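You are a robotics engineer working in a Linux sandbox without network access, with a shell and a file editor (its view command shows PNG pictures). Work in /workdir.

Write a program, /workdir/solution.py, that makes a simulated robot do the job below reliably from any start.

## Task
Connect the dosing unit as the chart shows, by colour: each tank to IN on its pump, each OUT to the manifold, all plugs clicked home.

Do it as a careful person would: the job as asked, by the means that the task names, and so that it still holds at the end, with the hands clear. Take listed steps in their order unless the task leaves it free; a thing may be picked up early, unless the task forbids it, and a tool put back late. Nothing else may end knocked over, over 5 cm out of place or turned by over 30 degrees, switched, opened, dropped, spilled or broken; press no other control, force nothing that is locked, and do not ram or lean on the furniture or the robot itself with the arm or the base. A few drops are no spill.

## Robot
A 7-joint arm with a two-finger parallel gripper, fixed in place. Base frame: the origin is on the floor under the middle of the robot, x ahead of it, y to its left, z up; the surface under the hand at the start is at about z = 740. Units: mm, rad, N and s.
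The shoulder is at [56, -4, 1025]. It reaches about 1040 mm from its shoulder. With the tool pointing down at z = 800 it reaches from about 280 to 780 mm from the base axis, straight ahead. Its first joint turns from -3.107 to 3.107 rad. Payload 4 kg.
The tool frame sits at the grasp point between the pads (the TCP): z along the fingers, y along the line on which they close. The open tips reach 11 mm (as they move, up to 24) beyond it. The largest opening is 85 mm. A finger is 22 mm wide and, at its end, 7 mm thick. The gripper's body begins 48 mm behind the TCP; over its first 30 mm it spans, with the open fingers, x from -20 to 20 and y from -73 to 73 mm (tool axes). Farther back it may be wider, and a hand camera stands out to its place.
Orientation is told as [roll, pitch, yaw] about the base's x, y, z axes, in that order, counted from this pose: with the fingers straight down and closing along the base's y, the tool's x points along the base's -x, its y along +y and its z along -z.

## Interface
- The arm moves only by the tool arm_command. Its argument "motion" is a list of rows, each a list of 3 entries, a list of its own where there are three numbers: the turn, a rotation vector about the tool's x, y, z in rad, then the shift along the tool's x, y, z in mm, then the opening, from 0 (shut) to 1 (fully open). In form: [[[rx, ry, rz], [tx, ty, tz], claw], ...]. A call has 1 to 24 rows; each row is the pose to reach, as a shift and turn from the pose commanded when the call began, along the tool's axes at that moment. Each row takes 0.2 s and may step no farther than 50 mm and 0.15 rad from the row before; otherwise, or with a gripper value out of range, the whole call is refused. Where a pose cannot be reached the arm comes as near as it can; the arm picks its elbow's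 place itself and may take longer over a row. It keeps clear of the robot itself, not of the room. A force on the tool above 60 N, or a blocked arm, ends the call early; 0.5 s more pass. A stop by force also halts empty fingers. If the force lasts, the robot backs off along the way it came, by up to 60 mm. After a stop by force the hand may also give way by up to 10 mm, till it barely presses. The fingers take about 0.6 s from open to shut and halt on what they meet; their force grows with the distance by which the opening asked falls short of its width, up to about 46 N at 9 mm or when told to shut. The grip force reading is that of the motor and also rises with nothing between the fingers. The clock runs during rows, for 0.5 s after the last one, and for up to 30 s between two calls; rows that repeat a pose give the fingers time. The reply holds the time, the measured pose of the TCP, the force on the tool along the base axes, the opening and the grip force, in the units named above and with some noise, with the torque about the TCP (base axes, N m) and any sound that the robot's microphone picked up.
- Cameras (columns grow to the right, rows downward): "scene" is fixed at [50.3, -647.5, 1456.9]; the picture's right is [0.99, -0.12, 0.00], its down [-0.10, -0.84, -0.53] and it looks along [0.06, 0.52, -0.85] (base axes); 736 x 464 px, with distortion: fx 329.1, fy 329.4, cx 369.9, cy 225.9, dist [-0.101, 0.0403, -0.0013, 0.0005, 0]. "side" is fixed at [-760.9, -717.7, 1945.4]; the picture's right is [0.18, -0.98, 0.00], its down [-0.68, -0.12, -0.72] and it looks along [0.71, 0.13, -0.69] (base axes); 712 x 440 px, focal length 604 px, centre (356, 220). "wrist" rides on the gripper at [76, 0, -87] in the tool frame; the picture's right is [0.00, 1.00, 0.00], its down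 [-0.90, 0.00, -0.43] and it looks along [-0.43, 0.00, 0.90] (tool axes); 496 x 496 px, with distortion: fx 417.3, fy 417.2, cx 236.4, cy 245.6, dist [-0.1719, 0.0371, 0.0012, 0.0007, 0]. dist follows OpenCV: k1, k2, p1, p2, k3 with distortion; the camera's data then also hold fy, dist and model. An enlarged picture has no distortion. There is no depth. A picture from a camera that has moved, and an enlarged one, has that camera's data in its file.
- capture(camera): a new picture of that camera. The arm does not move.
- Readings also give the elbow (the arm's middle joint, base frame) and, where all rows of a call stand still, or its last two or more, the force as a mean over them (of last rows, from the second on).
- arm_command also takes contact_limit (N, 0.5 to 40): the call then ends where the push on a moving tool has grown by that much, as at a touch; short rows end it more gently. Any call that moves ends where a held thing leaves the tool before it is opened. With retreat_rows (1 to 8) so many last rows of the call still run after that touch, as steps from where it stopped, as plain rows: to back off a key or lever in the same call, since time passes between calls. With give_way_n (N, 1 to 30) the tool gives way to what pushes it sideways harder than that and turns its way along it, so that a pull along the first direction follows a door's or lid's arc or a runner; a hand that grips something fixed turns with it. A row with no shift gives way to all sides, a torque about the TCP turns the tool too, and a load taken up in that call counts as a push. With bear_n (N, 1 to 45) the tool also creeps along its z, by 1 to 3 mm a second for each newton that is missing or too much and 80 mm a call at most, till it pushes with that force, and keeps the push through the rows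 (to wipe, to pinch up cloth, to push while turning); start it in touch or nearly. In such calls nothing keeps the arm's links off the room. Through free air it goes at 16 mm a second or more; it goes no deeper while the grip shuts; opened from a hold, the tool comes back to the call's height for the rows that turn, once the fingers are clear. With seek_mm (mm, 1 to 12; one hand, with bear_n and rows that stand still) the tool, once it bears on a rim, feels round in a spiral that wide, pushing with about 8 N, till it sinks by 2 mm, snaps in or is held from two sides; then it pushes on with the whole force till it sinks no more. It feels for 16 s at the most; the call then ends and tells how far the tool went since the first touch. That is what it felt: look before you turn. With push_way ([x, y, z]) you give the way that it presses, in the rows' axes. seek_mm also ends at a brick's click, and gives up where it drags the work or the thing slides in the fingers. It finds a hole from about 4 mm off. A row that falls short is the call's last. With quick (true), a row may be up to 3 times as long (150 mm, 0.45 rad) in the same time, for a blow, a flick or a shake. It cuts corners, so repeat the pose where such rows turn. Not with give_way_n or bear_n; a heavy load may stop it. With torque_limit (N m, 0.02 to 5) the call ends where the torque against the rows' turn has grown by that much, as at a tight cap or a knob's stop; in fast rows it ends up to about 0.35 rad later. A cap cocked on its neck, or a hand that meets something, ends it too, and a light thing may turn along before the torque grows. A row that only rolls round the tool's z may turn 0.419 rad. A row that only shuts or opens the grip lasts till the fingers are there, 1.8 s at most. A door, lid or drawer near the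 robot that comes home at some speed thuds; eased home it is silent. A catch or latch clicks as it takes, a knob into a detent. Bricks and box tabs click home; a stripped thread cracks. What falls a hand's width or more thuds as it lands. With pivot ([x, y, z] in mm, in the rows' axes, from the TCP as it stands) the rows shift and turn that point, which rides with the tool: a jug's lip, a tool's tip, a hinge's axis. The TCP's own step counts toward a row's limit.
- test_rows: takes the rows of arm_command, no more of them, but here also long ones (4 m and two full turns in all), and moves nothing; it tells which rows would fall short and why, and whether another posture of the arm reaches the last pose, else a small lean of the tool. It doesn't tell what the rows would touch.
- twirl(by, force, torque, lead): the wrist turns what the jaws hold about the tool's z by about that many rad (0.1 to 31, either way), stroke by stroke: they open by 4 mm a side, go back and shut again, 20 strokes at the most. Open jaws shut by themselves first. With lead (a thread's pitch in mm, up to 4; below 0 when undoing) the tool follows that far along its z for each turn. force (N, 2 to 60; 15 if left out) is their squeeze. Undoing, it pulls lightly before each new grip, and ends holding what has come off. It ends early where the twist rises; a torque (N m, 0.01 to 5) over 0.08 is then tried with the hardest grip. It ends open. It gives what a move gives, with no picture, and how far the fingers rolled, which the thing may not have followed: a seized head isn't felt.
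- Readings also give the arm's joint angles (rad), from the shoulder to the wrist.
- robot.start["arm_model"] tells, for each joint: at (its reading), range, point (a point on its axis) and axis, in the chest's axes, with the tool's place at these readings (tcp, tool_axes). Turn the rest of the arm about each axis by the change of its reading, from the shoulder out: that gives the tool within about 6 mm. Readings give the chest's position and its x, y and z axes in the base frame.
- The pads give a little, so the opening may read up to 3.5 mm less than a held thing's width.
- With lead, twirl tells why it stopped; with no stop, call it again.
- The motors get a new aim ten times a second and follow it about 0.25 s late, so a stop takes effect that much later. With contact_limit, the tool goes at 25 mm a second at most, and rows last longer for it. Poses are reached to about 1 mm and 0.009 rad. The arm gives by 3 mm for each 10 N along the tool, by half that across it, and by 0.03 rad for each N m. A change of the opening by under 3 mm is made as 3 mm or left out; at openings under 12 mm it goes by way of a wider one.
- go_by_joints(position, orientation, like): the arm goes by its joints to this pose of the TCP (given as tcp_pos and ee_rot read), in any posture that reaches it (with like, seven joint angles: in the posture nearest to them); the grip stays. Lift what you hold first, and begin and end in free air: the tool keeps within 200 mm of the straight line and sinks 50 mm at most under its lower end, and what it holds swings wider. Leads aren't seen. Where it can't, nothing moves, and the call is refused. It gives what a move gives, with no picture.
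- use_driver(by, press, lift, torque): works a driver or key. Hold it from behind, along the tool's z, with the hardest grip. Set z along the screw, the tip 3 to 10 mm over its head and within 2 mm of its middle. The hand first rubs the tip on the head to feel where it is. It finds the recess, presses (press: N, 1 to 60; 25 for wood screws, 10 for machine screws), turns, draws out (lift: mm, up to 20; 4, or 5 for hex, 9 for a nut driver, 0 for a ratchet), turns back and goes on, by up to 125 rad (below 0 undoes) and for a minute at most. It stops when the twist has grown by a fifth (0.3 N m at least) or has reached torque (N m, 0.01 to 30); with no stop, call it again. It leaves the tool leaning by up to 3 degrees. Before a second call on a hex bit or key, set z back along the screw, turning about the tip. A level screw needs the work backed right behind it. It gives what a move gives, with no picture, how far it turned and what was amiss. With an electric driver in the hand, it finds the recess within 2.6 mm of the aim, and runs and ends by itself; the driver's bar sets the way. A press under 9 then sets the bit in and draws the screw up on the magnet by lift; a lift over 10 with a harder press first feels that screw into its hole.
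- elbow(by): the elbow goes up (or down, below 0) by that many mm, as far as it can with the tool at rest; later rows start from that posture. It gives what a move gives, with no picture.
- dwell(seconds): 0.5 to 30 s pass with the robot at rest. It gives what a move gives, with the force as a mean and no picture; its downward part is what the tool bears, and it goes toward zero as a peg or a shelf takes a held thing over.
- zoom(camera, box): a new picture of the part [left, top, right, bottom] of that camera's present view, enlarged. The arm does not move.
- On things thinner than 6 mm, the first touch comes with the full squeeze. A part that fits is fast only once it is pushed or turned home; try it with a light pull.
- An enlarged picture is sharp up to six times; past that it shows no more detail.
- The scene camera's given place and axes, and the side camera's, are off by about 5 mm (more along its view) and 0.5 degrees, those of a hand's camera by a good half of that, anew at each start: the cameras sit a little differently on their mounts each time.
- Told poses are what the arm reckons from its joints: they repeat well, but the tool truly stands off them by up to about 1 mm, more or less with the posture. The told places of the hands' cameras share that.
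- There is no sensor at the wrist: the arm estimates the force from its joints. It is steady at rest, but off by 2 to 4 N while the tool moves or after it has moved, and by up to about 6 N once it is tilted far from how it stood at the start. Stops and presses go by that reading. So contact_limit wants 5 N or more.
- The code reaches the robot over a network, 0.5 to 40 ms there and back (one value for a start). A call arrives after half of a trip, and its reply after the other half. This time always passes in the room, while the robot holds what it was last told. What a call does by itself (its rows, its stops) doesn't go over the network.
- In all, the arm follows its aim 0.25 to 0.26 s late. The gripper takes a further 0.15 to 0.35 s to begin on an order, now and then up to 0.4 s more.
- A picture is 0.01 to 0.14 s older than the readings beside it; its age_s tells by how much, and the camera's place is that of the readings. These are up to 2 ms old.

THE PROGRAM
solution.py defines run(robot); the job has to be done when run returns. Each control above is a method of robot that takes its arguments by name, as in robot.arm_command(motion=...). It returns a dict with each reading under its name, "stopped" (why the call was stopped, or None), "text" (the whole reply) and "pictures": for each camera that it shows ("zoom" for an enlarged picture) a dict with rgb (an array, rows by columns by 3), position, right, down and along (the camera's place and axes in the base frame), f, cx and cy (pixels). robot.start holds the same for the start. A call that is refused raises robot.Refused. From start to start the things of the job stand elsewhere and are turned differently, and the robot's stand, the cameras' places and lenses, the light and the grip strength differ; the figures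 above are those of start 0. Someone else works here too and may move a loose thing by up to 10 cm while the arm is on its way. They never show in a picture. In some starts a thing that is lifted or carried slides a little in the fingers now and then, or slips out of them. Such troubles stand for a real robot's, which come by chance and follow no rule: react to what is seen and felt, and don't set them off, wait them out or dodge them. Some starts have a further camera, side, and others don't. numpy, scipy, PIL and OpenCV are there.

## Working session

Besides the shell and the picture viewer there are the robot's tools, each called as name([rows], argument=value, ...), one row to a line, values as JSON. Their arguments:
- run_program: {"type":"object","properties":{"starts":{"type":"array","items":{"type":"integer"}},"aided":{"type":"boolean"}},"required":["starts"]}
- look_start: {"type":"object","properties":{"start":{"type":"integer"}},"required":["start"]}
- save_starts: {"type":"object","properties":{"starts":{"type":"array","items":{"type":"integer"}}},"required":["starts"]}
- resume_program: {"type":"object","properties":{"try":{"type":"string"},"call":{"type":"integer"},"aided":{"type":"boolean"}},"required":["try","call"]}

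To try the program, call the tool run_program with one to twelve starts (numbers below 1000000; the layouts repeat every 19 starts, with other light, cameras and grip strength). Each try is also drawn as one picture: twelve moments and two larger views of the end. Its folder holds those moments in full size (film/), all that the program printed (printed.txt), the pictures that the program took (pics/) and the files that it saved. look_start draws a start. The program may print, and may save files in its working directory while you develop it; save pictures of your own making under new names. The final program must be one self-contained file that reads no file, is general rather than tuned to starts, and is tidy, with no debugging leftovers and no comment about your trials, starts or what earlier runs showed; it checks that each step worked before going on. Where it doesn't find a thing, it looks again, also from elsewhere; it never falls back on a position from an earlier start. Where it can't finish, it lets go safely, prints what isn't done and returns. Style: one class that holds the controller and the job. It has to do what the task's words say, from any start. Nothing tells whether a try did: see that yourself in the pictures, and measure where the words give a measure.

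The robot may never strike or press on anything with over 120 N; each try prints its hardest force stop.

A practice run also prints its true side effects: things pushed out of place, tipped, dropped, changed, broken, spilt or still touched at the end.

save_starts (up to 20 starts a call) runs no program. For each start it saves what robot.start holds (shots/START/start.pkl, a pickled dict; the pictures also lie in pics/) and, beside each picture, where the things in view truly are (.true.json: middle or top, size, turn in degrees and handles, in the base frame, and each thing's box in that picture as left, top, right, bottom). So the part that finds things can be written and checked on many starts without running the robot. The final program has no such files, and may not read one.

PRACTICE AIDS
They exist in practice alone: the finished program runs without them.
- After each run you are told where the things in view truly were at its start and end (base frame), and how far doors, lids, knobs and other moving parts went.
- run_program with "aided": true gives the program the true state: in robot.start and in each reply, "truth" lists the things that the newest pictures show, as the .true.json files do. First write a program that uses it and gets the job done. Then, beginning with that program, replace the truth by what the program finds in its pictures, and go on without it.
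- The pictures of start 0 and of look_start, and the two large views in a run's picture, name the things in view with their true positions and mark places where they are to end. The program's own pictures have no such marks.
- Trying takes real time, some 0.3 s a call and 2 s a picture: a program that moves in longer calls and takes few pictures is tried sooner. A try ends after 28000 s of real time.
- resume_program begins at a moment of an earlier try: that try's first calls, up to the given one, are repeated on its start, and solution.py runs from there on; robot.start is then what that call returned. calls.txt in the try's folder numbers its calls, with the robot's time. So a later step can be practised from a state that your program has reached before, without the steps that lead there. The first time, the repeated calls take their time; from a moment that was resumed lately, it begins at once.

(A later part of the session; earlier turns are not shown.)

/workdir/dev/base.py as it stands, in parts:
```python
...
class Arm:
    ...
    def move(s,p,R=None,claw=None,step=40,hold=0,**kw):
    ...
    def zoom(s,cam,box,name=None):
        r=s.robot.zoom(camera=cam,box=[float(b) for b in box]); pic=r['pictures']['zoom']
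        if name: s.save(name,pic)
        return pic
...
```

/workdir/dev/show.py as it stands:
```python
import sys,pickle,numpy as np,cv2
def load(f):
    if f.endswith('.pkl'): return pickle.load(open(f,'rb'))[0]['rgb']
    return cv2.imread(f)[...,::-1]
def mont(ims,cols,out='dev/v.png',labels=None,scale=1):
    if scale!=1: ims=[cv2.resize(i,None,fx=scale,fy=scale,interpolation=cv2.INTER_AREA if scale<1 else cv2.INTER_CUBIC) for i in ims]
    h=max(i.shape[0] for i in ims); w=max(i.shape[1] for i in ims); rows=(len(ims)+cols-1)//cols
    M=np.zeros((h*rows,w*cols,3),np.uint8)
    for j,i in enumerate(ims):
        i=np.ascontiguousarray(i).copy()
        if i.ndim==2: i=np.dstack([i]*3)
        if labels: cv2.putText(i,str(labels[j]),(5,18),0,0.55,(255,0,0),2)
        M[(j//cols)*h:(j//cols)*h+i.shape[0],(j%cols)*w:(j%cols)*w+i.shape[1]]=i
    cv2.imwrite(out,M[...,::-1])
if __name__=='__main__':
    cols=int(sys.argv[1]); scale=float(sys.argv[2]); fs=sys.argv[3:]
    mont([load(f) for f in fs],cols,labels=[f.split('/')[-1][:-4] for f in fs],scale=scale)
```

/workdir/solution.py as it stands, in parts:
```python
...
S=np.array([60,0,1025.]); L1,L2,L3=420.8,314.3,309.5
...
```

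resume_program(try="005_start20", call=44)

```text
start 20: the program ran to its end; ended at 146 s after 60 calls; force stops 0; side effects: dose green1 b is still touched; picture: runs/006_start20/film.png
truly, at the start (base frame, mm): blue hose middle [252.0, 224.0, 744.0]; blue hose plug middle [361.0, 294.0, 748.0], turned -78.0 degrees; blue hose plug middle [380.0, 207.0, 748.0], turned -77.0 degrees; yellow hose middle [340.0, 40.0, 744.0]; yellow hose plug middle [463.0, 70.0, 748.0], turned -97.0 degrees; yellow hose plug middle [458.0, -19.0, 748.0], turned -98.0 degrees; green hose middle [319.0, -72.0, 744.0]; green hose plug middle [457.0, -83.0, 748.0], turned -114.0 degrees; green hose plug middle [382.0, -195.0, 748.0], turned -133.0 degrees; yellow hose middle [360.0, -162.0, 747.0]; yellow hose plug middle [489.0, -128.0, 748.0], turned -95.0 degrees; yellow hose plug middle [473.0, -225.0, 749.0], turned -97.0 degrees; green hose middle [343.0, -251.0, 745.0]; green hose plug middle [463.0, -280.0, 748.0], turned -124.0 degrees; green hose plug middle [438.0, -340.0, 748.0], turned -115.0 degrees; blue hose middle [366.0, -521.0, 744.0]
truly, at the end (base frame, mm): blue hose middle [252.0, 224.0, 744.0]; blue hose plug middle [361.0, 294.0, 748.0], turned -78.0 degrees; blue hose plug middle [380.0, 207.0, 748.0], turned -77.0 degrees; yellow hose middle [340.0, 40.0, 744.0]; yellow hose plug middle [463.0, 70.0, 748.0], turned -97.0 degrees; yellow hose plug middle [458.0, -19.0, 748.0], turned -98.0 degrees; green hose middle [328.0, -67.0, 744.0]; green hose plug middle [457.0, -83.0, 748.0], turned -115.0 degrees; green hose plug middle [423.0, -148.0, 748.0], turned -108.0 degrees; yellow hose middle [418.0, -102.0, 759.0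]; yellow hose plug middle [546.0, -30.0, 785.0], turned -89.0 degrees; yellow hose plug middle [514.0, -226.0, 749.0], turned -123.0 degrees; green hose middle [419.0, -194.0, 763.0]; green hose plug middle [502.0, -260.0, 748.0], turned -142.0 degrees; green hose plug middle [542.0, -217.0, 786.0], turned -91.0 degrees; blue hose middle [366.0, -521.0, 744.0]
 803.0] [-0.007, -0.551, -0.009] F [-0.4, -1.5, -0.2]  15.5 stopped in row 10: the force on the tool changed by as much  
out 112.0 [510.7, -215.5, 804.4] [0.0, -0.564, -0.005] F [0.3, 0.5, 0.6]  15.5  
go 112.8 [508.2, -219.8, 804.4] [0.0, -0.562, -0.004] F [-0.1, 0.8, 0.3]  15.5  
in (0, -2, 0) 115.1 [528.8, -217.3, 802.9] [0.004, -0.555, 0.0] F [0.8, 2.2, -1.7]  15.5 stopped in row 9: the force on the tool changed by as much a 
out 116.0 [510.4, -219.6, 804.5] [0.002, -0.557, -0.002] F [1.0, 0.7, 0.5]  15.5  
go 116.8 [508.2, -217.8, 806.4] [0.002, -0.557, 0.0] F [0.0, 0.2, 1.0]  15.5  
in (0, 0, 2) 118.9 [524.7, -217.7, 805.8] [0.004, -0.557, -0.002] F [-2.0, -0.3, 2.5]  15.5 stopped in row 8: the force on the tool changed by as much a 
out 119.8 [506.8, -218.3, 806.7] [0.002, -0.558, -0.002] F [-0.2, 0.0, 1.4]  15.5  
go 120.6 [508.3, -217.8, 802.4] [0.003, -0.557, -0.002] F [-0.1, -0.6, 1.3]  15.5  
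in (0, 0, -2) 122.9 [528.8, -217.3, 802.7] [0.002, -0.557, 0.0] F [-0.5, -0.4, 1.5]  15.5 stopped in row 9: the force on the tool changed by as much a 
out 123.8 [510.6, -217.9, 802.1] [0.002, -0.557, -0.002] F [1.5, 0.1, 0.4]  15.5  
go 124.5 [508.1, -214.6, 805.2] [0.002, -0.557, -0.002] F [0.5, 1.1, 1.1]  15.5  
in (0, 3.5, 0) 126.8 [524.9, -213.9, 804.0] [0.002, -0.551, -0.002] F [-0.6, -0.4, 1.1]  15.5 stopped in row 9: the force on the tool changed by as much a 
out 127.7 [507.0, -214.1, 804.6] [0.0, -0.56, -0.001] F [0.1, 1.0, 1.1]  15.5  
go 128.4 [508.4, -218.1, 808.2] [0.0, -0.56, 0.0] F [-0.1, -0.1, 0.7]  15.5  
in (0, 0, 3.5) 130.7 [524.7, -218.0, 806.9] [0.002, -0.555, -0.004] F [-1.2, -0.1, 0.3]  15.5 stopped in row 9: the force on the tool changed by as much a 
out 131.6 [507.0, -217.7, 808.4] [0.002, -0.555, -0.004] F [0.1, -0.1, 1.7]  15.5  
go 132.4 [508.4, -217.6, 801.0] [0.002, -0.555, -0.002] F [0.0, 0.4, 1.8]  15.5  
in (0, 0, -3.5) 134.6 [525.8, -217.8, 801.0] [0.002, -0.555, -0.004] F [-0.6, -0.6, 2.5]  15.5 stopped in row 9: the force on the tool changed by as much a 
out 135.5 [507.7, -218.2, 801.3] [0.002, -0.555, -0.004] F [1.5, -0.1, 0.9]  15.5  
go 136.2 [508.3, -213.9, 802.7] [0.002, -0.555, -0.004] F [0.8, -0.6, 1.8]  15.5  
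in 138.5 [524.9, -213.8, 801.6] [0.0, -0.559, 0.0] F [-1.3, 0.5, 1.6]  15.5 stopped in row 9: the force on the tool changed by as much a 
seek 145.8 [533.3, -216.7, 803.5] [-0.009, -0.529, -0.007] F [-1.4, -0.7, 0.8] [-8.83, 0.41, 2.49] 15.5 stopped in row 3: it sank and bears again, or is held from t
```

```bash
cd /workdir; head -42 runs/006_start20/printed.txt | cut -c1-150
```

```text
go 61.7 [508.5, -217.6, 804.4] [-0.002, -0.56, 0.002] F [-0.2, -0.2, 1.9]  15.5  
in 64.0 [525.2, -217.1, 804.4] [-0.002, -0.557, 0.002] F [-0.1, 0.0, 0.5]  15.5 stopped in row 9: the force on the tool changed by as much a 
push 65.1 [525.2, -217.1, 804.5] [0.002, -0.554, 0.0] F [-4.5, 1.2, 2.1] [-4.48, 1.25, 2.2] 15.5  
push 66.2 [525.4, -217.1, 804.6] [0.002, -0.55, -0.002] F [-10.1, 1.8, 3.9] [-10.06, 1.81, 3.96] 15.5  
push 67.3 [528.7, -217.3, 804.5] [0.002, -0.548, 0.0] F [-11.5, 1.5, 4.5] [-11.29, 1.39, 4.41] 15.5  
push 68.4 [529.3, -217.2, 804.4] [0.004, -0.546, -0.003] F [-15.6, 2.1, 5.9] [-15.61, 2.05, 5.99] 16.0  
push 69.5 [529.9, -217.6, 804.6] [0.004, -0.543, -0.002] F [-19.4, 2.9, 7.3] [-19.26, 2.86, 7.27] 16.0  
push 70.6 [530.8, -217.6, 803.4] [0.005, -0.538, -0.005] F [-22.2, 3.9, 8.1] [-22.29, 3.97, 7.96] 16.0  
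push 71.7 [531.1, -217.5, 802.7] [0.005, -0.53, -0.005] F [-26.7, 4.2, 8.1] [-26.71, 4.24, 8.22] 16.0  
push 72.8 [531.3, -217.6, 802.7] [0.007, -0.523, -0.006] F [-32.2, 5.6, 10.2] [-31.85, 5.51, 10.07] 16.0  
push 73.9 [531.9, -217.5, 802.6] [0.007, -0.52, -0.007] F [-35.6, 5.3, 10.5] [-35.63, 5.41, 10.58] 16.0  
push 75.0 [532.5, -217.6, 802.2] [0.007, -0.513, -0.007] F [-39.2, 5.7, 10.9] [-39.1, 5.8, 11.21] 16.0  
push 76.1 [533.7, -217.5, 801.9] [0.009, -0.511, -0.008] F [-42.4, 7.2, 11.2] [-42.27, 7.12, 11.22] 16.0  
push 77.2 [535.3, -217.7, 801.5] [0.007, -0.508, -0.007] F [-46.3, 7.2, 13.4] [-46.26, 7.33, 13.25] 16.0  
out 78.5 [535.1, -217.6, 801.3] [0.005, -0.52, -0.005] F [-28.5, 5.1, 7.2] [-28.56, 5.1, 7.12] 16.0  
out 79.8 [534.9, -217.6, 801.1] [0.002, -0.534, 0.0] F [-10.0, 2.8, 1.0] [-10.1, 2.75, 0.79] 16.0  
out 81.1 [534.8, -217.3, 801.0] [-0.002, -0.55, 0.003] F [6.0, -0.6, -5.7] [5.96, -0.61, -5.84] 16.0  
out 82.0 [532.7, -217.2, 801.1] [-0.004, -0.557, 0.003] F [12.0, -2.8, -6.1]  15.5  
go 83.0 [508.3, -217.8, 804.5] [0.0, -0.555, 0.0] F [-0.3, 0.0, 1.8]  15.5  
in 85.1 [525.0, -217.4, 804.0] [0.0, -0.555, 0.001] F [-2.3, -0.1, 1.3]  15.5 stopped in row 8: the force on the tool changed by as much a 
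bear 86.8 [538.9, -217.2, 802.3] [0.007, -0.529, -0.005] F [-31.7, 5.9, 9.1] [-20.7, 3.59, 5.34] 15.5  snap
out 88.1 [538.7, -217.2, 802.0] [0.003, -0.539, -0.002] F [-15.3, 3.3, 2.7] [-15.36, 3.2, 2.66] 15.5  
out 89.4 [538.6, -217.4, 801.9] [0.0, -0.551, 0.002] F [3.8, 1.3, -3.8] [3.82, 1.27, -3.85] 15.5  
out 90.7 [538.3, -217.4, 801.6] [-0.004, -0.565, 0.005] F [19.9, -2.3, -9.0] [19.84, -2.3, -9.11] 15.5  
out 91.6 [534.9, -217.0, 802.2] [-0.005, -0.571, 0.009] F [24.8, -2.7, -10.2]  15.5  
go 92.5 [507.4, -217.9, 804.2] [0.0, -0.557, 0.0] F [0.1, 0.3, 1.0]  15.5  pop
in 95.0 [529.1, -217.3, 802.6] [-0.001, -0.551, 0.002] F [-1.6, 0.5, -1.2]  15.5 stopped in row 10: the force on the tool changed by as much  
seek pivot 102.2 [538.3, -217.0, 802.5] [-0.004, -0.56, 0.0] F [-4.1, 0.3, 0.5] [-12.23, 1.98, 0.58] 15.5 stopped in row 3: it sank and bears again, o
out 103.5 [538.0, -217.0, 802.1] [-0.007, -0.574, 0.003] F [14.8, -3.2, -6.3] [14.72, -3.19, -6.43] 15.5  
out 104.8 [518.9, -216.9, 802.3] [-0.004, -0.564, -0.002] F [-0.2, -0.2, 1.3] [12.93, -2.48, -3.36] 15.5  pop
out 106.1 [509.1, -217.0, 802.3] [-0.004, -0.564, -0.002] F [1.3, 0.0, 1.6] [1.24, 0.0, 1.33] 15.5  
out 107.0 [502.5, -216.6, 802.0] [-0.004, -0.564, -0.002] F [0.6, 0.0, 1.0]  15.5  
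go 107.8 [508.1, -217.3, 804.6] [-0.004, -0.562, -0.002] F [-0.9, -0.1, 1.1]  15.5  
go 108.5 [507.6, -215.0, 804.4] [-0.004, -0.562, -0.002] F [0.5, -1.3, 0.7]  15.5  
in (0, 2, 0) 111.1 [529.2, -216.4, 803.0] [-0.007, -0.551, -0.009] F [-0.4, -1.5, -0.2]  15.5 stopped in row 10: the force on the tool changed by as m
out 112.0 [510.7, -215.5, 804.4] [0.0, -0.564, -0.005] F [0.3, 0.5, 0.6]  15.5  
go 112.8 [508.2, -219.8, 804.4] [0.0, -0.562, -0.004] F [-0.1, 0.8, 0.3]  15.5  
in (0, -2, 0) 115.1 [528.8, -217.3, 802.9] [0.004, -0.555, 0.0] F [0.8, 2.2, -1.7]  15.5 stopped in row 9: the force on the tool changed by as much a 
out 116.0 [510.4, -219.6, 804.5] [0.002, -0.557, -0.002] F [1.0, 0.7, 0.5]  15.5  
go 116.8 [508.2, -217.8, 806.4] [0.002, -0.557, 0.0] F [0.0, 0.2, 1.0]  15.5  
in (0, 0, 2) 118.9 [524.7, -217.7, 805.8] [0.004, -0.557, -0.002] F [-2.0, -0.3, 2.5]  15.5 stopped in row 8: the force on the tool changed by as much
out 119.8 [506.8, -218.3, 806.7] [0.002, -0.558, -0.002] F [-0.2, 0.0, 1.4]  15.5  
```

```bash
cd /workdir
mkdir -p src; cat > src/a_head.py <<'E'
"""Connects the six hoses of the dosing unit, by colour: tank to IN, OUT to the manifold.

All seeing is done with the wrist camera. Lengths are in mm, angles in rad, points in the base
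frame. "Unit coordinates" are (along the row of sockets, out from their face, up from the bench).
"""
from dataclasses import dataclass

import cv2
import numpy as np
from scipy.ndimage import map_coordinates
from scipy.optimize import least_squares
from scipy.spatial.transform import Rotation

UP = np.array([0.0, 0.0, 1.0])
DOWN_POSE = np.diag([-1.0, 1.0, -1.0])
FULL_OPENING = 85.0
SWIVELS = np.radians(np.arange(-60.0, 61.0, 5.0))
STAND_POLE = np.array([-58.0, 165.0])

COLOURS = ("yellow", "blue", "green")
HUES = np.array([53.0, 215.0, 122.0], np.float32)
HUE_WIDTHS = np.array([20.0, 28.0, 40.0], np.float32)
SATURATIONS = np.array([0.82, 0.75, 0.68], np.float32)

ROLES = ("tank", "IN", "OUT", "manifold")
BENCH_GUESS = 740.0
SOCKET_HEIGHT = 45.0
RING_RADII = (7.2, 12.2)

# A plug is a coloured barrel with a nipple ahead of it and a white collar behind it.
BARREL_RADIUS, BARREL_HALF = 8.0, 14.0
NIPPLE_LENGTH, COLLAR_LENGTH, COLLAR_RADIUS = 14.0, 10.0, 5.5
HOSE_RADIUS, HOSE_LENGTH = 3.0, 385.0


class Trouble(Exception):
    """A step did not work out; the job can go on from a fresh look."""


@dataclass(eq=False)
class Socket:
    colour: int
    role: str
    place: np.ndarray
    filled: bool = False

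    def __str__(self):
        return f"{COLOURS[self.colour]} {self.role}"


@dataclass(eq=False)
class Plug:
    colour: int
    centre: np.ndarray
    axis: np.ndarray
    score: float = 0.0

    @property
    def yaw(self):
        return np.arctan2(self.axis[1], self.axis[0])

    @property
    def tail(self):
        return self.centre - (BARREL_HALF + COLLAR_LENGTH) * self.axis


def unit(v):
    return v / np.maximum(np.linalg.norm(v, axis=-1, keepdims=True), 1e-9)


def wrap(angle):
    return (angle + np.pi) % (2 * np.pi) - np.pi


def heading(yaw, pitch=0.0):
    return np.stack([np.cos(yaw) * np.cos(pitch), np.sin(yaw) * np.cos(pitch),
                     np.sin(pitch) + 0 * yaw], -1)


def turn(axis, angle):
    """Rotation matrices about x, y or z (axis 0, 1 or 2)."""
    angle = np.asarray(angle, float)
    i, j = (axis + 1) % 3, (axis + 2) % 3
    m = np.zeros(angle.shape + (3, 3))
    m[..., axis, axis] = 1
    m[..., i, i] = m[..., j, j] = np.cos(angle)
    m[..., j, i] = np.sin(angle)
    m[..., i, j] = -np.sin(angle)
    return m


def hand_axes(yaw, lean):
    """Tool axes with the fingers leaning from straight down toward yaw, the camera behind."""
    return turn(2, yaw) @ turn(1, -lean) @ DOWN_POSE


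def sample(image, pixels):
    """Values of a one-channel image at (column, row) places; 0 outside it."""
    return map_coordinates(image, [pixels[..., 1], pixels[..., 0]], order=1)


E
cat > src/b_arm.py <<'E'
class DosingJob:
    """Controller and job."""

    def __init__(self, robot):
        self.robot = robot
        self.state = robot.start
        self.aim = self.pose()
        self.opening = FULL_OPENING
        self.sounds = []
        self.bench = BENCH_GUESS
        self.sockets = []
        self.origin = self.unit_axes = None
        self.camera_error = np.zeros(7)
        self.read_arm_model()
        self.read_camera()

    # ------------------------------------------------------------------ kinematics

    def read_arm_model(self):
        """Brings the arm's joint axes to the base frame, with all joints at zero."""
        model = self.state["arm_model"]
        chest = np.array(self.state["chest axes"]).T
        origin = np.array(self.state["chest position"])
        self.low, self.high = np.array(model["range"]).T
        self.pivots = np.array(model["point"]) @ chest.T + origin
        self.axes = unit(np.array(model["axis"]) @ chest.T)
        self.home = chest @ model["tcp"] + origin, chest @ np.array(model["tool_axes"]).T
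        place, axes, self.pivots, self.axes = self.forward(-np.array(model["at"]))
        self.home = place, axes
        self.shoulder = np.append(self.pivots[0, :2], self.pivots[1, 2])
        self.lengths = np.diff([*self.pivots[1::2, 2], place[2]])

    def forward(self, joints):
        """TCP, tool axes, and a point and the direction of each joint's axis."""
        rotation, shift, points, axes = np.eye(3), np.zeros(3), [], []
        for point, axis, angle in zip(self.pivots, self.axes, joints):
            points.append(rotation @ point + shift)
            axes.append(rotation @ axis)
            step = cv2.Rodrigues(axis * angle)[0]
            shift = shift + rotation @ (point - step @ point)
            rotation = rotation @ step
        return (rotation @ self.home[0] + shift, rotation @ self.home[1],
                np.array(points), np.array(axes))

    def postures(self, place, axes):
        """Joint angles for each elbow swivel and both wrist flips, and what each costs."""
        upper, fore, hand = self.lengths
        reach = place - hand * axes[:, 2] - self.shoulder
        span = np.linalg.norm(reach)
        ahead = reach / span
        left = unit(np.cross(UP, ahead))
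        along = (upper ** 2 - fore ** 2 + span ** 2) / (2 * span)
        out = np.sqrt(max(upper ** 2 - along ** 2, 1.0))
        elbow = along * ahead + out * (np.outer(np.cos(SWIVELS), np.cross(ahead, left))
                                       + np.outer(np.sin(SWIVELS), left))
        q1, q2 = np.arctan2(elbow[:, 1], elbow[:, 0]), np.arccos(unit(elbow)[:, 2])
        frame = turn(2, q1) @ turn(1, q2)
        forearm = np.einsum("nji,nj->ni", frame, unit(reach - elbow))
        q3 = -np.arctan2(forearm[:, 1], forearm[:, 0])
        q4 = np.arccos(np.clip(forearm[:, 2], -1, 1))
        frame = frame @ turn(2, -q3) @ turn(1, q4)
        wrist = frame.transpose(0, 2, 1) @ axes @ self.home[1].T
        q5 = -np.arctan2(wrist[:, 1, 2], wrist[:, 0, 2])
        q6 = np.arccos(np.clip(wrist[:, 2, 2], -1, 1))
        q7 = -np.arctan2(wrist[:, 2, 1], -wrist[:, 2, 0])
        joints = wrap(np.vstack([np.stack([q1, q2, q3, q4, q5, q6, q7], 1),
                                 np.stack([q1, q2, q3, q4, q5 + np.pi, -q6, q7 + np.pi], 1)]))
        margin = np.minimum(joints - self.low, self.high - joints) * [1, 1, 1, 4, 1, 1, 1]
        bend = np.abs(joints[:, 5])
        elbow = np.tile(elbow + self.shoulder, (2, 1))
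        pole = np.linalg.norm(elbow[:, :2] - STAND_POLE, axis=1)
        cost = (1.5 * np.tile(SWIVELS, 2) ** 2 + 8 * (np.maximum(0, 0.5 - margin) ** 2).sum(1)
                + 8 * np.maximum(0, 0.6 - bend) ** 2 + 6 * np.maximum(0, 0.35 - joints[:, 1]) ** 2
                + (np.maximum(0, 220 - pole) / 60) ** 2)
        cost[(margin.min(1) < 0.14) | (bend < 0.2) | (joints[:, 1] < 0.1) | (pole < 150)
             | (elbow[:, 2] < self.bench + 380) | (span > upper + fore - 12)] = np.inf
        return joints, cost

    @staticmethod
    def between(start, end):
        """Poses at small steps on the straight way from start to end, without the first."""
        twist = Rotation.from_matrix(start[1].T @ end[1]).as_rotvec()
        shift = end[0] - start[0]
        count = int(max(np.linalg.norm(shift) / 50, np.linalg.norm(twist) / 0.25)) + 1
        return [(start[0] + part * shift, start[1] @ cv2.Rodrigues(part * twist)[0])
                for part in np.arange(1, count + 1) / count]

    def plan(self, poses, first=None, pull=0.0):
        """Smoothly joined postures through the poses, as (cost, joints at each pose, whole way).

        With first, the way begins in that posture; with pull, near the present one. None if no
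        such way exists.
        """
        way, marks = [poses[0]], [0]
        for start, end in zip(poses, poses[1:]):
            way += self.between(start, end)
            marks.append(len(way) - 1)
        if first is None:
            joints, total = self.postures(*way[0])
            total = total + pull * np.abs(joints - self.joints()).sum(1)
        else:
            joints, total = np.array([first]), np.zeros(1)
        layers, links = [joints], []
        for pose in way[1:]:
            joints, cost = self.postures(*pose)
            step = np.abs(joints[:, None] - layers[-1][None])
            options = total + np.where(step.max(2) < 0.8, (step ** 2).sum(2), np.inf)
            links.append(options.argmin(1))
            total = options.min(1) + cost * 3 / len(way)
            layers.append(joints)
            if not np.isfinite(total).any():
                return None
        if not np.isfinite(total).any():
            return None
        picks = [total.argmin()]
        for link in reversed(links):
            picks.append(link[picks[-1]])
        chain = [layer[pick] for layer, pick in zip(layers, reversed(picks))]
        return total.min(), [chain[mark] for mark in marks], list(zip(way, chain))

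    def solve(self, place, axes, joints):
        """Polishes nearly right joint angles so that they give the pose exactly."""
        for _ in range(4):
            at, facing, points, spins = self.forward(joints)
            error = np.append((place - at) / 300, Rotation.from_matrix(axes @ facing.T).as_rotvec())
            jacobian = np.vstack([np.cross(spins, at - points).T / 300, spins.T])
            joints = joints + jacobian.T @ np.linalg.solve(
                jacobian @ jacobian.T + 1e-4 * np.eye(6), error)
        return joints

    # ------------------------------------------------------------------ obstacles

    @staticmethod
    def tip_length(opening):
        """How far the finger tips reach beyond the TCP."""
        return 24.0 - 57.0 + np.sqrt(57.0 ** 2 - (opening / 2 - 6.0) ** 2)

    def hand_points(self, opening):
        """Points on the surface of the hand and wrist, in the tool frame."""
        tip, gap = self.tip_length(opening), opening / 2
        sections = [(tip, 11, gap, gap + 7), (tip - 12, 11, gap, gap + 8),
                    (tip - 24, 11, gap, gap + 14), (tip - 36, 12, gap, gap + 20),
                    (tip - 46, 17, gap, gap + 26), (tip - 58, 19, 0, gap / 2 + 48),
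                    (-48, 20, 0, gap / 4 + 63), (-62, 20, 0, gap / 4 + 63),
                    (-78, 20, 0, gap / 4 + 63)]
        points = [(x * wide, side * y, z) for z, wide, inner, outer in sections
                  for x in (-1, 0, 1) for side in (-1, 1) for y in np.linspace(inner, outer, 3)]
        points += [(radius * np.cos(a), radius * np.sin(a), z)
                   for z, radius in ((-80, 38), (-105, 39), (-135, 40), (-170, 45), (-220, 45),
                                     (-270, 47), (-320, 50))
                   for a in np.arange(12) * np.pi / 6]
        for xs, wide, zs in (((-54, -38), 20, (-88, -110, -135)), ((62, 102), 17, (-75, -115)),
                             ((50, 86), 47, (-140, -190))):
            points += [(x, y, z) for x in xs for y in (-wide, 0, wide) for z in zs]
        return np.array(points, float)

    def to_unit(self, points):
        return (points - np.append(self.origin, self.bench)) @ self.unit_axes

    def from_unit(self, along, out, height):
        return np.append(self.origin, self.bench) + self.unit_axes @ [along, out, height]

    def obstacles(self):
        """The unit, the things behind it and the seated plugs, as boxes in unit coordinates."""
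        at = {role: sorted(self.to_unit(s.place)[0] for s in self.sockets if s.role == role)
              for role in ROLES}
        tanks, manifold = at["tank"], at["manifold"]
        boxes = [(tanks[0] - 60, manifold[-1] + 40, 0, 0, 135),
                 (tanks[0] - 60, at["OUT"][-1] + 35, 0, 0, 220),
                 (tanks[0] - 60, tanks[-1] + 55, 9, 0, 26),
                 (tanks[0] - 60, tanks[-1] + 55, 4, 125, 155),
                 (tanks[0] - 400, tanks[0], -40, 0, 160),
                 (at["OUT"][-1], manifold[-1] + 500, -30, 0, 200),
                 (at["IN"][-1], manifold[-1] + 500, -80, 0, 400)]
        for pair in zip(at["IN"], at["OUT"]):
            middle = np.mean(pair)
            boxes += [(middle - 36, middle + 36, 18, 80, 151), (middle - 28, middle + 28, 22, 92, 138)]
        for socket in self.sockets:
            if socket.filled:
                along = self.to_unit(socket.place)[0]
                boxes.append((along - 8, along + 8, 40, SOCKET_HEIGHT - 8, SOCKET_HEIGHT + 8))
        boxes = np.array(boxes, float)
        back = np.where(boxes[:, 3] == SOCKET_HEIGHT - 8, 0.0, -600.0)
        return np.stack([boxes[:, 0], back, boxes[:, 3]], 1), boxes[:, [1, 2, 4]]

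    def clearance(self, points, boxes=None):
        """How far the nearest of the points (last but one axis) stays from any obstacle."""
        if not self.sockets:
            return (points[..., 2] - self.bench - 230).min(-1)
        low, high = boxes or self.obstacles()
        local = self.to_unit(points)[..., None, :]
        return np.maximum(low - local, local - high).max(-1).min((-1, -2))

    def swing_is_clear(self, start, end, floor):
        """Whether the hand stays clear, and over the floor height, on a straight joint move."""
        shape = self.hand_points(self.opening)
        frames = [self.forward(start + part * (end - start))
                  for part in np.linspace(0, 1, int(np.abs(end - start).max() / 0.06) + 3)]
        hands = np.array([shape @ axes.T + place for place, axes, _, _ in frames])
        gaps, lows = self.clearance(hands), hands[..., 2].min(1)
        pole = min(np.linalg.norm(points[3, :2] - STAND_POLE) for _, _, points, _ in frames)
        return (gaps.min() > min(25.0, gaps[0] - 2, gaps[-1] - 2) and pole > 120
                and lows.min() > min(floor, lows[0] - 3, lows[-1] - 3))

    # ------------------------------------------------------------------ moving

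    def pose(self):
        return (np.array(self.state["tcp_pos"], float),
                Rotation.from_euler("xyz", self.state["ee_rot"]).as_matrix() @ DOWN_POSE)

    def joints(self):
        return np.array(self.state["joint angles"], float)

    def take(self, reply, aim):
        """Keeps a reply, the sounds in it, and the pose that is commanded after it."""
        self.state = reply
        if reply.get("heard"):
            self.sounds.append(str(reply["heard"]))
        reached = self.pose()
        settled = not reply["stopped"] and np.linalg.norm(reached[0] - aim[0]) < 3
        self.aim = aim if settled else reached
        return reply

    def swing(self, place, axes, joints):
        """One move by the joints into the given posture."""
        angles = Rotation.from_matrix(axes @ DOWN_POSE).as_euler("xyz")
        try:
            reply = self.robot.go_by_joints(position=place.tolist(), orientation=angles.tolist(),
                                            like=joints.tolist())
        except self.robot.Refused as refusal:
            raise Trouble(f"a move was refused: {refusal}") from None
        if self.take(reply, (place, axes))["stopped"]:
            raise Trouble(f"a move stopped: {reply['stopped']}")

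    def follow(self, way, slack):
        """Goes along a planned way in as few joint moves as keep the TCP within slack of it."""
        places = np.array([pose[0] for pose, _ in way])
        starts, legs = places[:-1], np.diff(places, axis=0)
        done = 0
        while done < len(way) - 1:
            here = self.joints()
            for goal in range(len(way) - 1, done, -1):
                pose, joints = way[goal]
                joints = self.solve(*pose, joints)
                track = np.array([self.forward(here + part * (joints - here))[0]
                                  for part in np.linspace(0.1, 0.9, 7)])[:, None] - starts
                share = np.clip((track * legs).sum(2) / ((legs ** 2).sum(1) + 1e-6), 0, 1)
                stray = np.linalg.norm(track - share[..., None] * legs, axis=2).min(1).max()
                if stray < slack and self.swing_is_clear(here, joints, self.bench + 70):
                    break
            self.swing(*pose, joints)
            done = goal

    def travel(self, place, axes, joints=None):
        """Takes the empty hand through free air to a pose, by way of high poses if need be."""
        if joints is None:
            options, cost = self.postures(place, axes)
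            if not np.isfinite(cost).any():
                raise Trouble("a pose is out of reach")
            joints = options[np.argmin(cost + 0.4 * np.abs(options - self.joints()).sum(1))]
        goal = self.solve(place, axes, joints)
        floor = self.bench + 80
        if self.swing_is_clear(self.joints(), goal, floor):
            return self.swing(place, axes, goal)
        direct = self.plan([(place, axes), self.pose()], first=joints)
        if direct and np.abs(direct[1][-1] - self.joints()).max() < 0.8:
            shape = self.hand_points(self.opening)
            gaps = self.clearance(np.array([shape @ r.T + p for (p, r), _ in direct[2]]))
            if gaps.min() > min(25.0, gaps[0] - 2, gaps[-1] - 2):
                return self.follow(direct[2][::-1], 15.0)
        for height in (200, 280, 360, 430):
            rise = self.climb(self.pose(), self.joints(), height)
            fall = self.climb((place, axes), joints, height)
            if rise and fall and self.swing_is_clear(rise[-1][1], fall[-1][1], floor + 40):
                self.follow(rise, 20.0)
                self.swing(*fall[-1][0], self.solve(*fall[-1][0], fall[-1][1]))
                return self.follow(fall[::-1], 20.0)
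        raise Trouble("found no free way for the arm")

    def climb(self, pose, joints, height):
        """A planned way from a posture up to a height over the bench, away from the unit."""
        place, axes = pose
        top = np.append(place[:2], max(place[2], self.bench + height))
        if self.sockets:
            top = top + self.unit_axes[:, 1] * max(0.0, 90 - self.to_unit(top)[1])
        upright = hand_axes(np.arctan2(-axes[0, 1], axes[1, 1]), 0.0)
        for facing in (axes, upright):
            found = self.plan([pose, (top, facing)], first=joints)
            if found:
                return found[2]
        return None

    def slide(self, place, axes=None, step=30.0, **options):
        """A short straight move of the TCP."""
        start, facing = self.aim
        axes = facing if axes is None else axes
        shift = facing.T @ (place - start)
        twist = Rotation.from_matrix(facing.T @ axes).as_rotvec()
        count = min(24, int(max(np.linalg.norm(shift) / step, np.linalg.norm(twist) / 0.1)) + 1)
        rows = [[(twist * part).tolist(), (shift * part).tolist(), self.opening / FULL_OPENING]
                for part in np.arange(1, count + 1) / count]
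        return self.take(self.robot.arm_command(motion=rows, **options), (place, axes))

    def set_opening(self, opening):
        """Opens or shuts the fingers and gives the width that they reach."""
        self.opening = float(opening)
        return self.slide(self.aim[0])["grip_width"]

    def settle(self):
        self.take(self.robot.dwell(seconds=0.5), self.aim)

E
cat > src/c_unit.py <<'E'
    # ------------------------------------------------------------------ pictures

    def read_camera(self):
        """Takes the camera's mounting and its white balance from the first picture."""
        picture = self.state["pictures"]["wrist"]
        place, axes = self.pose()
        self.mount = axes.T @ (picture["position"] - place)
        self.gaze = axes.T @ picture["along"]
        pixels = picture["rgb"].reshape(-1, 3).astype(np.float32)
        pale = pixels[(pixels.min(1) > 0.72 * pixels.max(1)) & (pixels.max(1) > 130)]
        white = np.median(pale, axis=0) if len(pale) > 2000 else np.ones(3, np.float32)
        self.white_gain = white.mean() / white / 255

    def look(self, box=None):
        """A wrist picture, or an enlarged part, with a map of how strong each hose colour is."""
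        if box is None:
            picture = dict(self.robot.capture(camera="wrist")["pictures"]["wrist"])
        else:
            picture = dict(self.robot.zoom(camera="wrist", box=box)["pictures"]["zoom"])
        return self.develop(picture)

    def develop(self, picture):
        balanced = (picture["rgb"] * self.white_gain).astype(np.float32)
        hue, saturation, value = cv2.split(cv2.cvtColor(balanced, cv2.COLOR_RGB2HSV))
        off = np.abs((hue - HUES[:, None, None] + 180) % 360 - 180)
        picture["tint"] = (np.clip((HUE_WIDTHS[:, None, None] - off) / 6, 0, 1)
                           * np.clip(saturation / SATURATIONS[:, None, None], 0, 1)
                           * np.clip((value - 0.08) / 0.07, 0, 1)).astype(np.float32)
        return picture

    def camera(self, picture, error=None):
        """Place and axes (right, down, along) of a picture's camera, with its error undone."""
        error = self.camera_error if error is None else error
        axes = np.column_stack([picture["right"], picture["down"], picture["along"]])
        return (picture["position"] + axes @ error[:3],
                axes @ cv2.Rodrigues(error[3:6])[0] * [1, 1, 1 + error[6]])

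    def project(self, picture, points, error=None):
        """Pixels of base frame points."""
        place, axes = self.camera(picture, error)
        local = (points - place) @ axes
        depth = np.maximum(local[..., 2], 1.0)
        x, y = np.clip(local[..., 0] / depth, -2, 2), np.clip(local[..., 1] / depth, -2, 2)
        k1, k2, p1, p2, k3 = picture.get("dist", np.zeros(5))
        r2 = x * x + y * y
        gain = 1 + r2 * (k1 + r2 * (k2 + r2 * k3))
        x, y = (x * gain + 2 * p1 * x * y + p2 * (r2 + 2 * x * x),
                y * gain + p1 * (r2 + 2 * y * y) + 2 * p2 * x * y)
        return np.stack([picture["cx"] + picture["f"] * x,
                         picture["cy"] + picture.get("fy", picture["f"]) * y], -1)

    def unproject(self, picture, pixel, height):
        """The point at a height that a pixel shows."""
        matrix = np.array([[picture["f"], 0, picture["cx"]],
                           [0, picture.get("fy", picture["f"]), picture["cy"]], [0, 0, 1]])
        flat = cv2.undistortPoints(np.array([[pixel]], float), matrix,
                                   np.array(picture.get("dist", np.zeros(5)), float))[0, 0]
        place, axes = self.camera(picture)
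        ray = np.linalg.solve(axes.T, np.append(flat, 1.0))
        return place + ray * (height - place[2]) / min(ray[2], -1e-3)

    def look_at(self, target, views):
        """Goes to the best view of a point that can be reached safely, and takes a picture.

        A view is (drawback, yaw, slope of the line of sight from straight down, its length, how
        far the point lies above the picture's middle as an angle).
        """
        shape = self.hand_points(self.opening)
        gaze = np.arctan2(-self.gaze[0], self.gaze[2])
        options = []
        for drawback, yaw, slope, distance, high in views:
            axes = hand_axes(yaw, slope + high - gaze)
            place = target - distance * heading(yaw, slope - np.pi / 2) - axes @ self.mount
            joints, cost = self.postures(place, axes)
            cost = drawback + 0.5 * cost + 0.25 * np.abs(joints - self.joints()).sum(1)
            points = shape @ axes.T + place
            if (np.isfinite(cost).any() and points[:, 2].min() > self.bench + 80
                    and self.clearance(points) > 30):
                options.append((cost.min(), place, axes, joints[cost.argmin()]))
        trouble = Trouble("found no place to look from")
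        for _, place, axes, joints in sorted(options, key=lambda option: option[0])[:3]:
            try:
                self.travel(place, axes, joints)
            except Trouble as failure:
                trouble = failure
                continue
            self.settle()
            return self.look()
        raise trouble

    # ------------------------------------------------------------------ finding the sockets

    def find_rings(self, picture):
        """Rough places of the coloured socket rings in a picture, as (colour, point)."""
        rings = []
        for colour, tint in enumerate(picture["tint"]):
            for level in (0.35, 0.5, 0.65):
                contours, nesting = cv2.findContours((tint > level).astype(np.uint8),
                                                     cv2.RETR_CCOMP, cv2.CHAIN_APPROX_NONE)
                for hole, links in zip(contours, nesting[0] if contours else ()):
                    rim = contours[links[3]]
                    if links[3] < 0 or len(hole) < 8 or len(rim) < 20:
                        continue
                    pixel, sizes, _ = cv2.fitEllipse(rim)
                    point = self.unproject(picture, pixel, self.bench + SOCKET_HEIGHT)
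                    size = max(sizes) * ((point - picture["position"]) @ picture["along"]) / picture["f"]
                    if (0.12 < cv2.contourArea(hole) / cv2.contourArea(rim) < 0.65
                            and 17 < size < 33
                            and np.linalg.norm(hole.mean((0, 1)) - pixel) < 0.12 * max(sizes)
                            and not any(c == colour and np.linalg.norm(p - point) < 10
                                        for c, p in rings)):
                        rings.append((colour, point))
        return rings

    @staticmethod
    def row_of(rings):
        """The longest straight row among the sighted rings: its rings, middle and direction."""
        points = np.array([point[:2] for _, point in rings]).reshape(-1, 2)
        best = np.zeros(len(points), bool)
        for i, start in enumerate(points):
            for end in points[:i]:
                if np.linalg.norm(end - start) > 40:
                    near = np.abs((points - start) @ unit(end - start)[::-1].__mul__([1, -1])) < 14
                    best = near if near.sum() > best.sum() else best
        if best.sum() < 3:
            return [], None, None
        middle = points[best].mean(0)
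        direction = np.linalg.svd(points[best] - middle)[2][0]
        direction *= np.sign(direction @ [middle[1], -middle[0]])
        row = []
        for colour, point in sorted((ring for ring, near in zip(rings, best) if near),
                                    key=lambda ring: ring[1][:2] @ direction):
            if row and row[-1][0] == colour and np.linalg.norm(row[-1][1][-1] - point) < 20:
                row[-1][1].append(point)
            else:
                row.append((colour, [point]))
        return [(colour, np.mean(seen, axis=0)) for colour, seen in row], middle, direction

    def find_sockets(self):
        """Looks around until the row of twelve sockets is seen, and names them."""
        rings, pictures = [], []
        place = self.pose()[0]
        focus = np.arctan2(place[1], place[0])
        for radius, slope, distance, offset in ((600, 0.6, 430, 0), (640, 0.75, 450, 12),
                                                (540, 0.55, 400, 6)):
            bearings = list(np.radians(np.arange(-120, 121, 24) + offset))
            while bearings:
                bearing = min(bearings, key=lambda b: abs(b - focus))
                bearings.remove(bearing)
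                target = radius * heading(bearing) + (self.bench + SOCKET_HEIGHT) * UP
                try:
                    picture = self.look_at(target, [(abs(side), bearing + side, slope, distance, 0.05)
                                                    for side in (0, -0.3, 0.3)])
                except Trouble:
                    continue
                pictures.append(picture)
                rings += self.find_rings(picture)
                row, middle, direction = self.row_of(rings)
                if all(sum(c == colour for c, _ in row) == len(ROLES) for colour in range(3)):
                    self.name_sockets(row, direction)
                    return pictures
                if row:
                    focus = np.arctan2(middle[1], middle[0])
                    if abs(bearing - focus) > 1.1:
                        break
        raise Trouble("the twelve sockets were not found")

    def name_sockets(self, row, direction):
        """Each colour's rings run tank, IN, OUT, manifold; the tanks stand farther apart."""
        gaps = [np.linalg.norm(row[a][1] - row[b][1]) for a, b in ((0, 2), (-1, -3))]
        roles = ROLES if gaps[0] > gaps[1] else ROLES[::-1]
        for colour in range(3):
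            places = [point for c, point in row if c == colour]
            self.sockets += [Socket(colour, role, place) for role, place in zip(roles, places)]
        self.set_unit_frame(direction)

    def set_unit_frame(self, direction):
        places = np.array([socket.place for socket in self.sockets])
        middle = places.mean(0)
        along = np.linalg.svd(places[:, :2] - middle[:2])[2][0]
        along = np.append(along * np.sign(along @ direction), 0.0)
        self.unit_axes = np.column_stack([along, np.cross(along, UP), UP])
        self.origin = (middle + along * ((places - middle) @ along).min())[:2]
        self.bench = middle[2] - SOCKET_HEIGHT
        self.inward = -self.unit_axes[:, 1]
        self.facing = np.arctan2(self.inward[1], self.inward[0])

    def ring_pixel(self, picture, socket):
        """The exact pixel of a socket's middle, or None where its ring is not seen whole."""
        angles = np.arange(32) * np.pi / 16
        spokes = np.outer(np.cos(angles), self.unit_axes[:, 0]) + np.outer(np.sin(angles), UP)
        tint, centre = picture["tint"][socket.colour], socket.place
        inner, outer = RING_RADII

        def strength(centres, radius):
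            return sample(tint, self.project(picture, centres[..., None, :] + radius * spokes))

        steps = np.arange(-9.0, 9.1, 1.0)
        grid = centre + (steps[:, None, None] * self.unit_axes[:, 0]
                         + 1.5 * steps[:, None] * UP).reshape(-1, 3)
        match = (2 * strength(grid, (inner + outer) / 2) - strength(grid, inner - 2.5)
                 - strength(grid, outer + 2.5)).mean(1)
        centre = grid[match.argmax()]
        band = strength(centre, (inner + outer) / 2)
        if match.max() < 0.6 or band.min() < 0.5 * np.median(band):
            return None
        radii = np.arange(inner - 2.5, outer + 2.6, 0.25)
        for _ in range(3):
            profile = np.array([strength(centre, radius) for radius in radii])
            profile = np.clip(profile / profile.max(0) - 0.3, 0, 0.4)
            middle = radii @ profile / profile.sum(0)
            centre = centre + 2 * (middle @ spokes) / len(spokes)
        return self.project(picture, centre)

    def calibrate(self, pictures):
        """Views the sockets from several sides; solves their places and the camera's error."""
        length = max(self.to_unit(socket.place)[0] for socket in self.sockets)
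        for number, share in enumerate(np.linspace(0.06, 0.94, 8)):
            side, slope = (0.7, -0.7)[number % 2], (0.75, 1.0)[number // 2 % 2]
            views = [(2 * (1 - part) + abs(steep - slope) + distance / 200,
                      self.facing + part * side, steep, distance, high)
                     for part in (1, 0.6, 0.2) for steep in (0.6, 0.75, 1.0)
                     for distance in (210, 260) for high in (0.05, 0.3)]
            try:
                pictures.append(self.look_at(self.from_unit(share * length, 0, SOCKET_HEIGHT), views))
            except Trouble:
                continue
        self.adjust(pictures)

    def adjust(self, pictures):
        for _ in range(2):
            seen = []
            for picture in pictures:
                pixels = {i: self.ring_pixel(picture, s) for i, s in enumerate(self.sockets)}
                pixels = {i: pixel for i, pixel in pixels.items() if pixel is not None}
                if pixels:
                    seen.append((picture, list(pixels), np.array(list(pixels.values()))))
            guess = np.array([socket.place for socket in self.sockets])
            spread = np.array([2.0, 2.0, 3.0, 0.005, 0.005, 0.005, 0.003])

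            def misfit(values):
                error, places = values[:7] * spread, guess + values[7:43].reshape(-1, 3)
                slips = values[43:].reshape(-1, 3)
                local = self.to_unit(places)
                trend = np.polyval(np.polyfit(local[:, 0], local[:, 1], 1), local[:, 0])
                return np.concatenate(
                    [values[:7], values[7:43] / 30, slips.ravel() / 0.4,
                     (local[:, 2] - local[:, 2].mean()) / 0.5, (local[:, 1] - trend) / 0.7]
                    + [(self.project(picture, places[which] + slip, error) - pixels).ravel() / 0.3
                       for (picture, which, pixels), slip in zip(seen, slips)])

            fit = least_squares(misfit, np.zeros(43 + 3 * len(seen)), loss="soft_l1", f_scale=2.0,
                                max_nfev=12)
            self.camera_error = fit.x[:7] * spread
            for socket, place in zip(self.sockets, guess + fit.x[7:43].reshape(-1, 3)):
                socket.place = place
            self.set_unit_frame(self.unit_axes[:2, 0])
        self.fit = fit, seen

E
cat > src/z_run.py <<'E'

def run(robot):
    job = DosingJob(robot)
    np.set_printoptions(precision=2, suppress=True, linewidth=170)
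    pics = job.find_sockets(); n=len(pics)
    job.calibrate(pics)
    fit, seen = job.fit
    k=43+3*len(seen)+24
    print('scan',n,'t',job.state['clock'],'obs',[len(s[1]) for s in seen],'rms px',0.3*np.sqrt(np.mean(fit.fun[k:]**2)),'slip',fit.x[43:].std())
    print('err',job.camera_error*[1,1,1,1000,1000,1000,1000],'bench',job.bench,'facing',np.degrees(job.facing),'dist',job.origin@job.inward[:2])
    print(np.array([job.to_unit(s.place) for s in job.sockets]).T)
    for s in (70,390,710):
        job.look_at(job.from_unit(s,150,0),[(abs(y)*2+sl*2+abs(d-450)/50,job.facing+y,sl,d,0.18) for y in (0,-.25,.25) for sl in (0.05,0.15,0.25,0.35,0.45) for d in (450,400)])
    import pickle
    pickle.dump({k:v for k,v in job.__dict__.items() if k not in('robot','fit','sockets')}|{'sockets':[vars(s) for s in job.sockets]},open('job.pkl','wb'))
E
sed -i 's/unit(end - start)\[::-1\].__mul__(\[1, -1\]))/(unit(end - start)[::-1] * [1, -1]))/' src/c_unit.py
cat > dev/build.sh <<'E'
cd /workdir; cat src/[a-y]_*.py src/z_run.py > solution.py; python3 -m py_compile solution.py; wc -l solution.py
E
sh dev/build.sh
```

```text
686 solution.py
```

run_program(starts=[19])

```text
start 19: the program crashed; ended at 82 s after 53 calls; force stops 0; side effects: none; picture: runs/007_start19/film.png
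truly, at the start (base frame, mm): blue hose middle [409.0, -88.0, 744.0]; blue hose plug middle [485.0, -193.0, 748.0], turned -164.0 degrees; blue hose plug middle [398.0, -218.0, 748.0], turned -165.0 degrees; yellow hose middle [388.0, -186.0, 747.0]; yellow hose plug middle [470.0, -296.0, 748.0], turned -165.0 degrees; yellow hose plug middle [347.0, -316.0, 748.0], turned -176.0 degrees; green hose middle [365.0, -335.0, 744.0]; green hose plug middle [491.0, -368.0, 748.0], turned -125.0 degrees; green hose plug middle [439.0, -442.0, 748.0], turned -125.0 degrees; yellow hose middle [164.0, -452.0, 746.0]; yellow hose plug middle [291.0, -470.0, 748.0], turned -117.0 degrees; yellow hose plug middle [260.0, -532.0, 748.0], turned -110.0 degrees; green hose middle [89.0, -507.0, 748.0]; green hose plug middle [185.0, -588.0, 748.0], turned -148.0 degrees; green hose plug middle [147.0, -613.0, 748.0], turned -131.0 degrees; blue hose middle [67.0, -572.0, 744.0]
truly, at the end (base frame, mm): blue hose middle [409.0, -88.0, 744.0]; blue hose plug middle [485.0, -193.0, 748.0], turned -164.0 degrees; blue hose plug middle [398.0, -218.0, 748.0], turned -165.0 degrees; yellow hose middle [388.0, -186.0, 747.0]; yellow hose plug middle [470.0, -296.0, 748.0], turned -165.0 degrees; yellow hose plug middle [347.0, -316.0, 748.0], turned -176.0 degrees; green hose middle [365.0, -335.0, 744.0]; green hose plug middle [491.0, -368.0, 748.0], turned -125.0 degrees; green hose plug middle [439.0, -442.0, 748.0], turned -125.0 degrees; yellow hose middle [164.0, -452.0, 746.0]; yellow hose plug middle [291.0, -470.0, 748.0], turned -117.0 degrees; yellow hose plug middle [260.0, -532.0, 748.0], turned -110.0 degrees; green hose middle [89.0, -507.0, 748.0]; green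 hose plug middle [185.0, -588.0, 748.0], turned -148.0 degrees; green hose plug middle [147.0, -613.0, 748.0], turned -131.0 degrees; blue hose middle [67.0, -572.0, 744.0]
solution.py:622: RuntimeWarning: invalid value encountered in divide
  profile = np.clip(profile / profile.max(0) - 0.3, 0, 0.4)
Traceback (most recent call last):
  File "solution.py", line 677, in run
    job.calibrate(pics)
    ~~~~~~~~~~~~~^^^^^^
  File "solution.py", line 640, in calibrate
    self.adjust(pictures)
    ~~~~~~~~~~~^^^^^^^^^^
  File "solution.py", line 664, in adjust
    fit = least_squares(misfit, np.zeros(43 + 3 * len(seen)), loss="soft_l1", f_scale=2.0,
ValueError: Residuals are not finite in the initial point.
```

```bash
cd /workdir; python3 - <<'E'
s=open('src/c_unit.py').read()
s=s.replace("""            profile = np.clip(profile / profile.max(0) - 0.3, 0, 0.4)
""","""            if profile.max(0).min() < 0.3:
                return None
            profile = np.clip(profile / profile.max(0) - 0.3, 0, 0.4)
""")
open('src/c_unit.py','w').write(s)
E
cat > dev/off.py <<'E'
import sys,json,glob,pickle,os,re; sys.path.insert(0,'/workdir/dev'); sys.path.insert(0,'/workdir')
import numpy as np, cv2
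from show import mont
import solution as S
np.set_printoptions(precision=2, suppress=True, linewidth=170)
class Fake:
    def __init__(s,start): s.start=start
def loadpic(f):
    d=json.load(open(f[:-4]+'.json')); d={k:(np.array(v) if isinstance(v,list) else v) for k,v in d.items()}
    d['rgb']=cv2.imread(f)[...,::-1].copy(); d['name']=os.path.basename(f); return d
def load(run):
    n=int(re.search(r'start(\d+)',run).group(1))
    st=pickle.load(open(f'/workdir/shots/{n%19}/start.pkl','rb'))
    st['pictures']['wrist']=loadpic(run+'/pics/000_wrist.png')
    job=S.DosingJob(Fake(st))
    if os.path.exists(run+'/job.pkl'):
        d=pickle.load(open(run+'/job.pkl','rb')); socks=d.pop('sockets'); job.__dict__.update(d); job.sockets=[S.Socket(**s) for s in socks]
    return job,[f for f in sorted(glob.glob(run+'/pics/*.png')) if ('wrist' in f or 'zoom' in f) and '/000_' not in f]
def truth(run):
    n=int(re.search(r'start(\d+)',run).group(1))
    return json.load(open(f'/workdir/shots/{n%19}/pics/000_side.true.json'))['things']
E
sh dev/build.sh; cat > dev/t1.py <<'E'
from off import *
import time
job,fs=load(sys.argv[1]); pics=[job.develop(loadpic(f)) for f in fs]
rings=[]
for i,p in enumerate(pics):
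    r=job.find_rings(p); rings+=r; row,m,d=job.row_of(rings); print(p['name'],len(r),''.join('ybg'[c] for c,_ in row))
    if len(row)==12 and not job.sockets: job.name_sockets(row,d)
t=time.time(); job.adjust(pics); print(time.time()-t)
fit, seen = job.fit; k=43+3*len(seen)+24
print('obs',[len(s[1]) for s in seen],'rms px',0.3*np.sqrt(np.mean(fit.fun[k:]**2)),'slip',fit.x[43:].std())
print('err',job.camera_error*[1,1,1,1000,1000,1000,1000],'bench',job.bench,'facing',np.degrees(job.facing),'dist',job.origin@job.inward[:2])
print(np.array([job.to_unit(s.place) for s in job.sockets]).T)
mont([p['rgb'] for p in pics],6,scale=0.55,labels=[p['name'][:3] for p in pics])
E
python3 dev/t1.py runs/007_start19; awk '{printf "%s %s, ",$2,substr($4,1,4)}' runs/007_start19/calls.txt
```

```text
688 solution.py
003_wrist.png 4 ybgy
007_wrist.png 9 ybgyybbggy
010_wrist.png 9 ybgyybbggybg
014_wrist.png 3 ybgyybbggybg
021_wrist.png 7 ybgyybbggybg
030_wrist.png 5 ybgyybbggybg
036_wrist.png 8 ybgyybbggybg
045_wrist.png 7 ybgyybbggybg
049_wrist.png 7 ybgyybbggybg
057_wrist.png 7 ybgyybbggybg
066_wrist.png 3 ybgyybbggybg
2.619201183319092
obs [4, 9, 8, 3, 7, 5, 8, 7, 7, 7, 3] rms px 0.08255174309102532 slip 0.1471657774827655
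err [-2.07  2.   -4.37 -2.04  0.44  1.05  0.1 ] bench 740.3985393543576 facing -44.98629981670641 dist 660.283093105101
[[  0.   277.48 324.52 604.99  89.98 371.49 418.51 660.07 179.93 465.52 512.49 714.94]
 [ -0.06   0.03   0.01  -0.04  -0.04   0.07   0.07   0.01  -0.01   0.03   0.05  -0.12]
 [ 44.9   44.97  45.    45.07  44.91  45.04  45.04  45.08  44.92  45.05  45.09  44.95]]
2.1 go_b, 3.1 dwel, 3.1 capt, 5.9 go_b, 6.9 dwel, 6.9 capt, 9.1 go_b, 10.1 dwel, 10.1 capt, 14.6 go_b, 15.6 dwel, 15.6 capt, 17.4 go_b, 19.4 go_b, 21.1 go_b, 23.1 go_b, 24.1 dwel, 24.1 capt, 25.9 go_b, 27.3 go_b, 28.8 go_b, 30.7 go_b, 32.3 go_b, 33.4 dwel, 33.4 capt, 35.3 go_b, 37.4 go_b, 39.3 go_b, 40.3 dwel, 40.3 capt, 42.1 go_b, 43.6 go_b, 45.7 go_b, 47.3 go_b, 48.8 go_b, 49.9 dwel, 49.9 capt, 54.0 go_b, 55.0 dwel, 55.0 capt, 59.0 go_b, 60.5 go_b, 67.9 go_b, 70.0 go_b, 71.0 dwel, 71.1 capt, 73.3 go_b, 74.7 go_b, 76.5 go_b, 78.9 go_b, 80.5 go_b, 81.5 dwel, 81.5 capt, 
```

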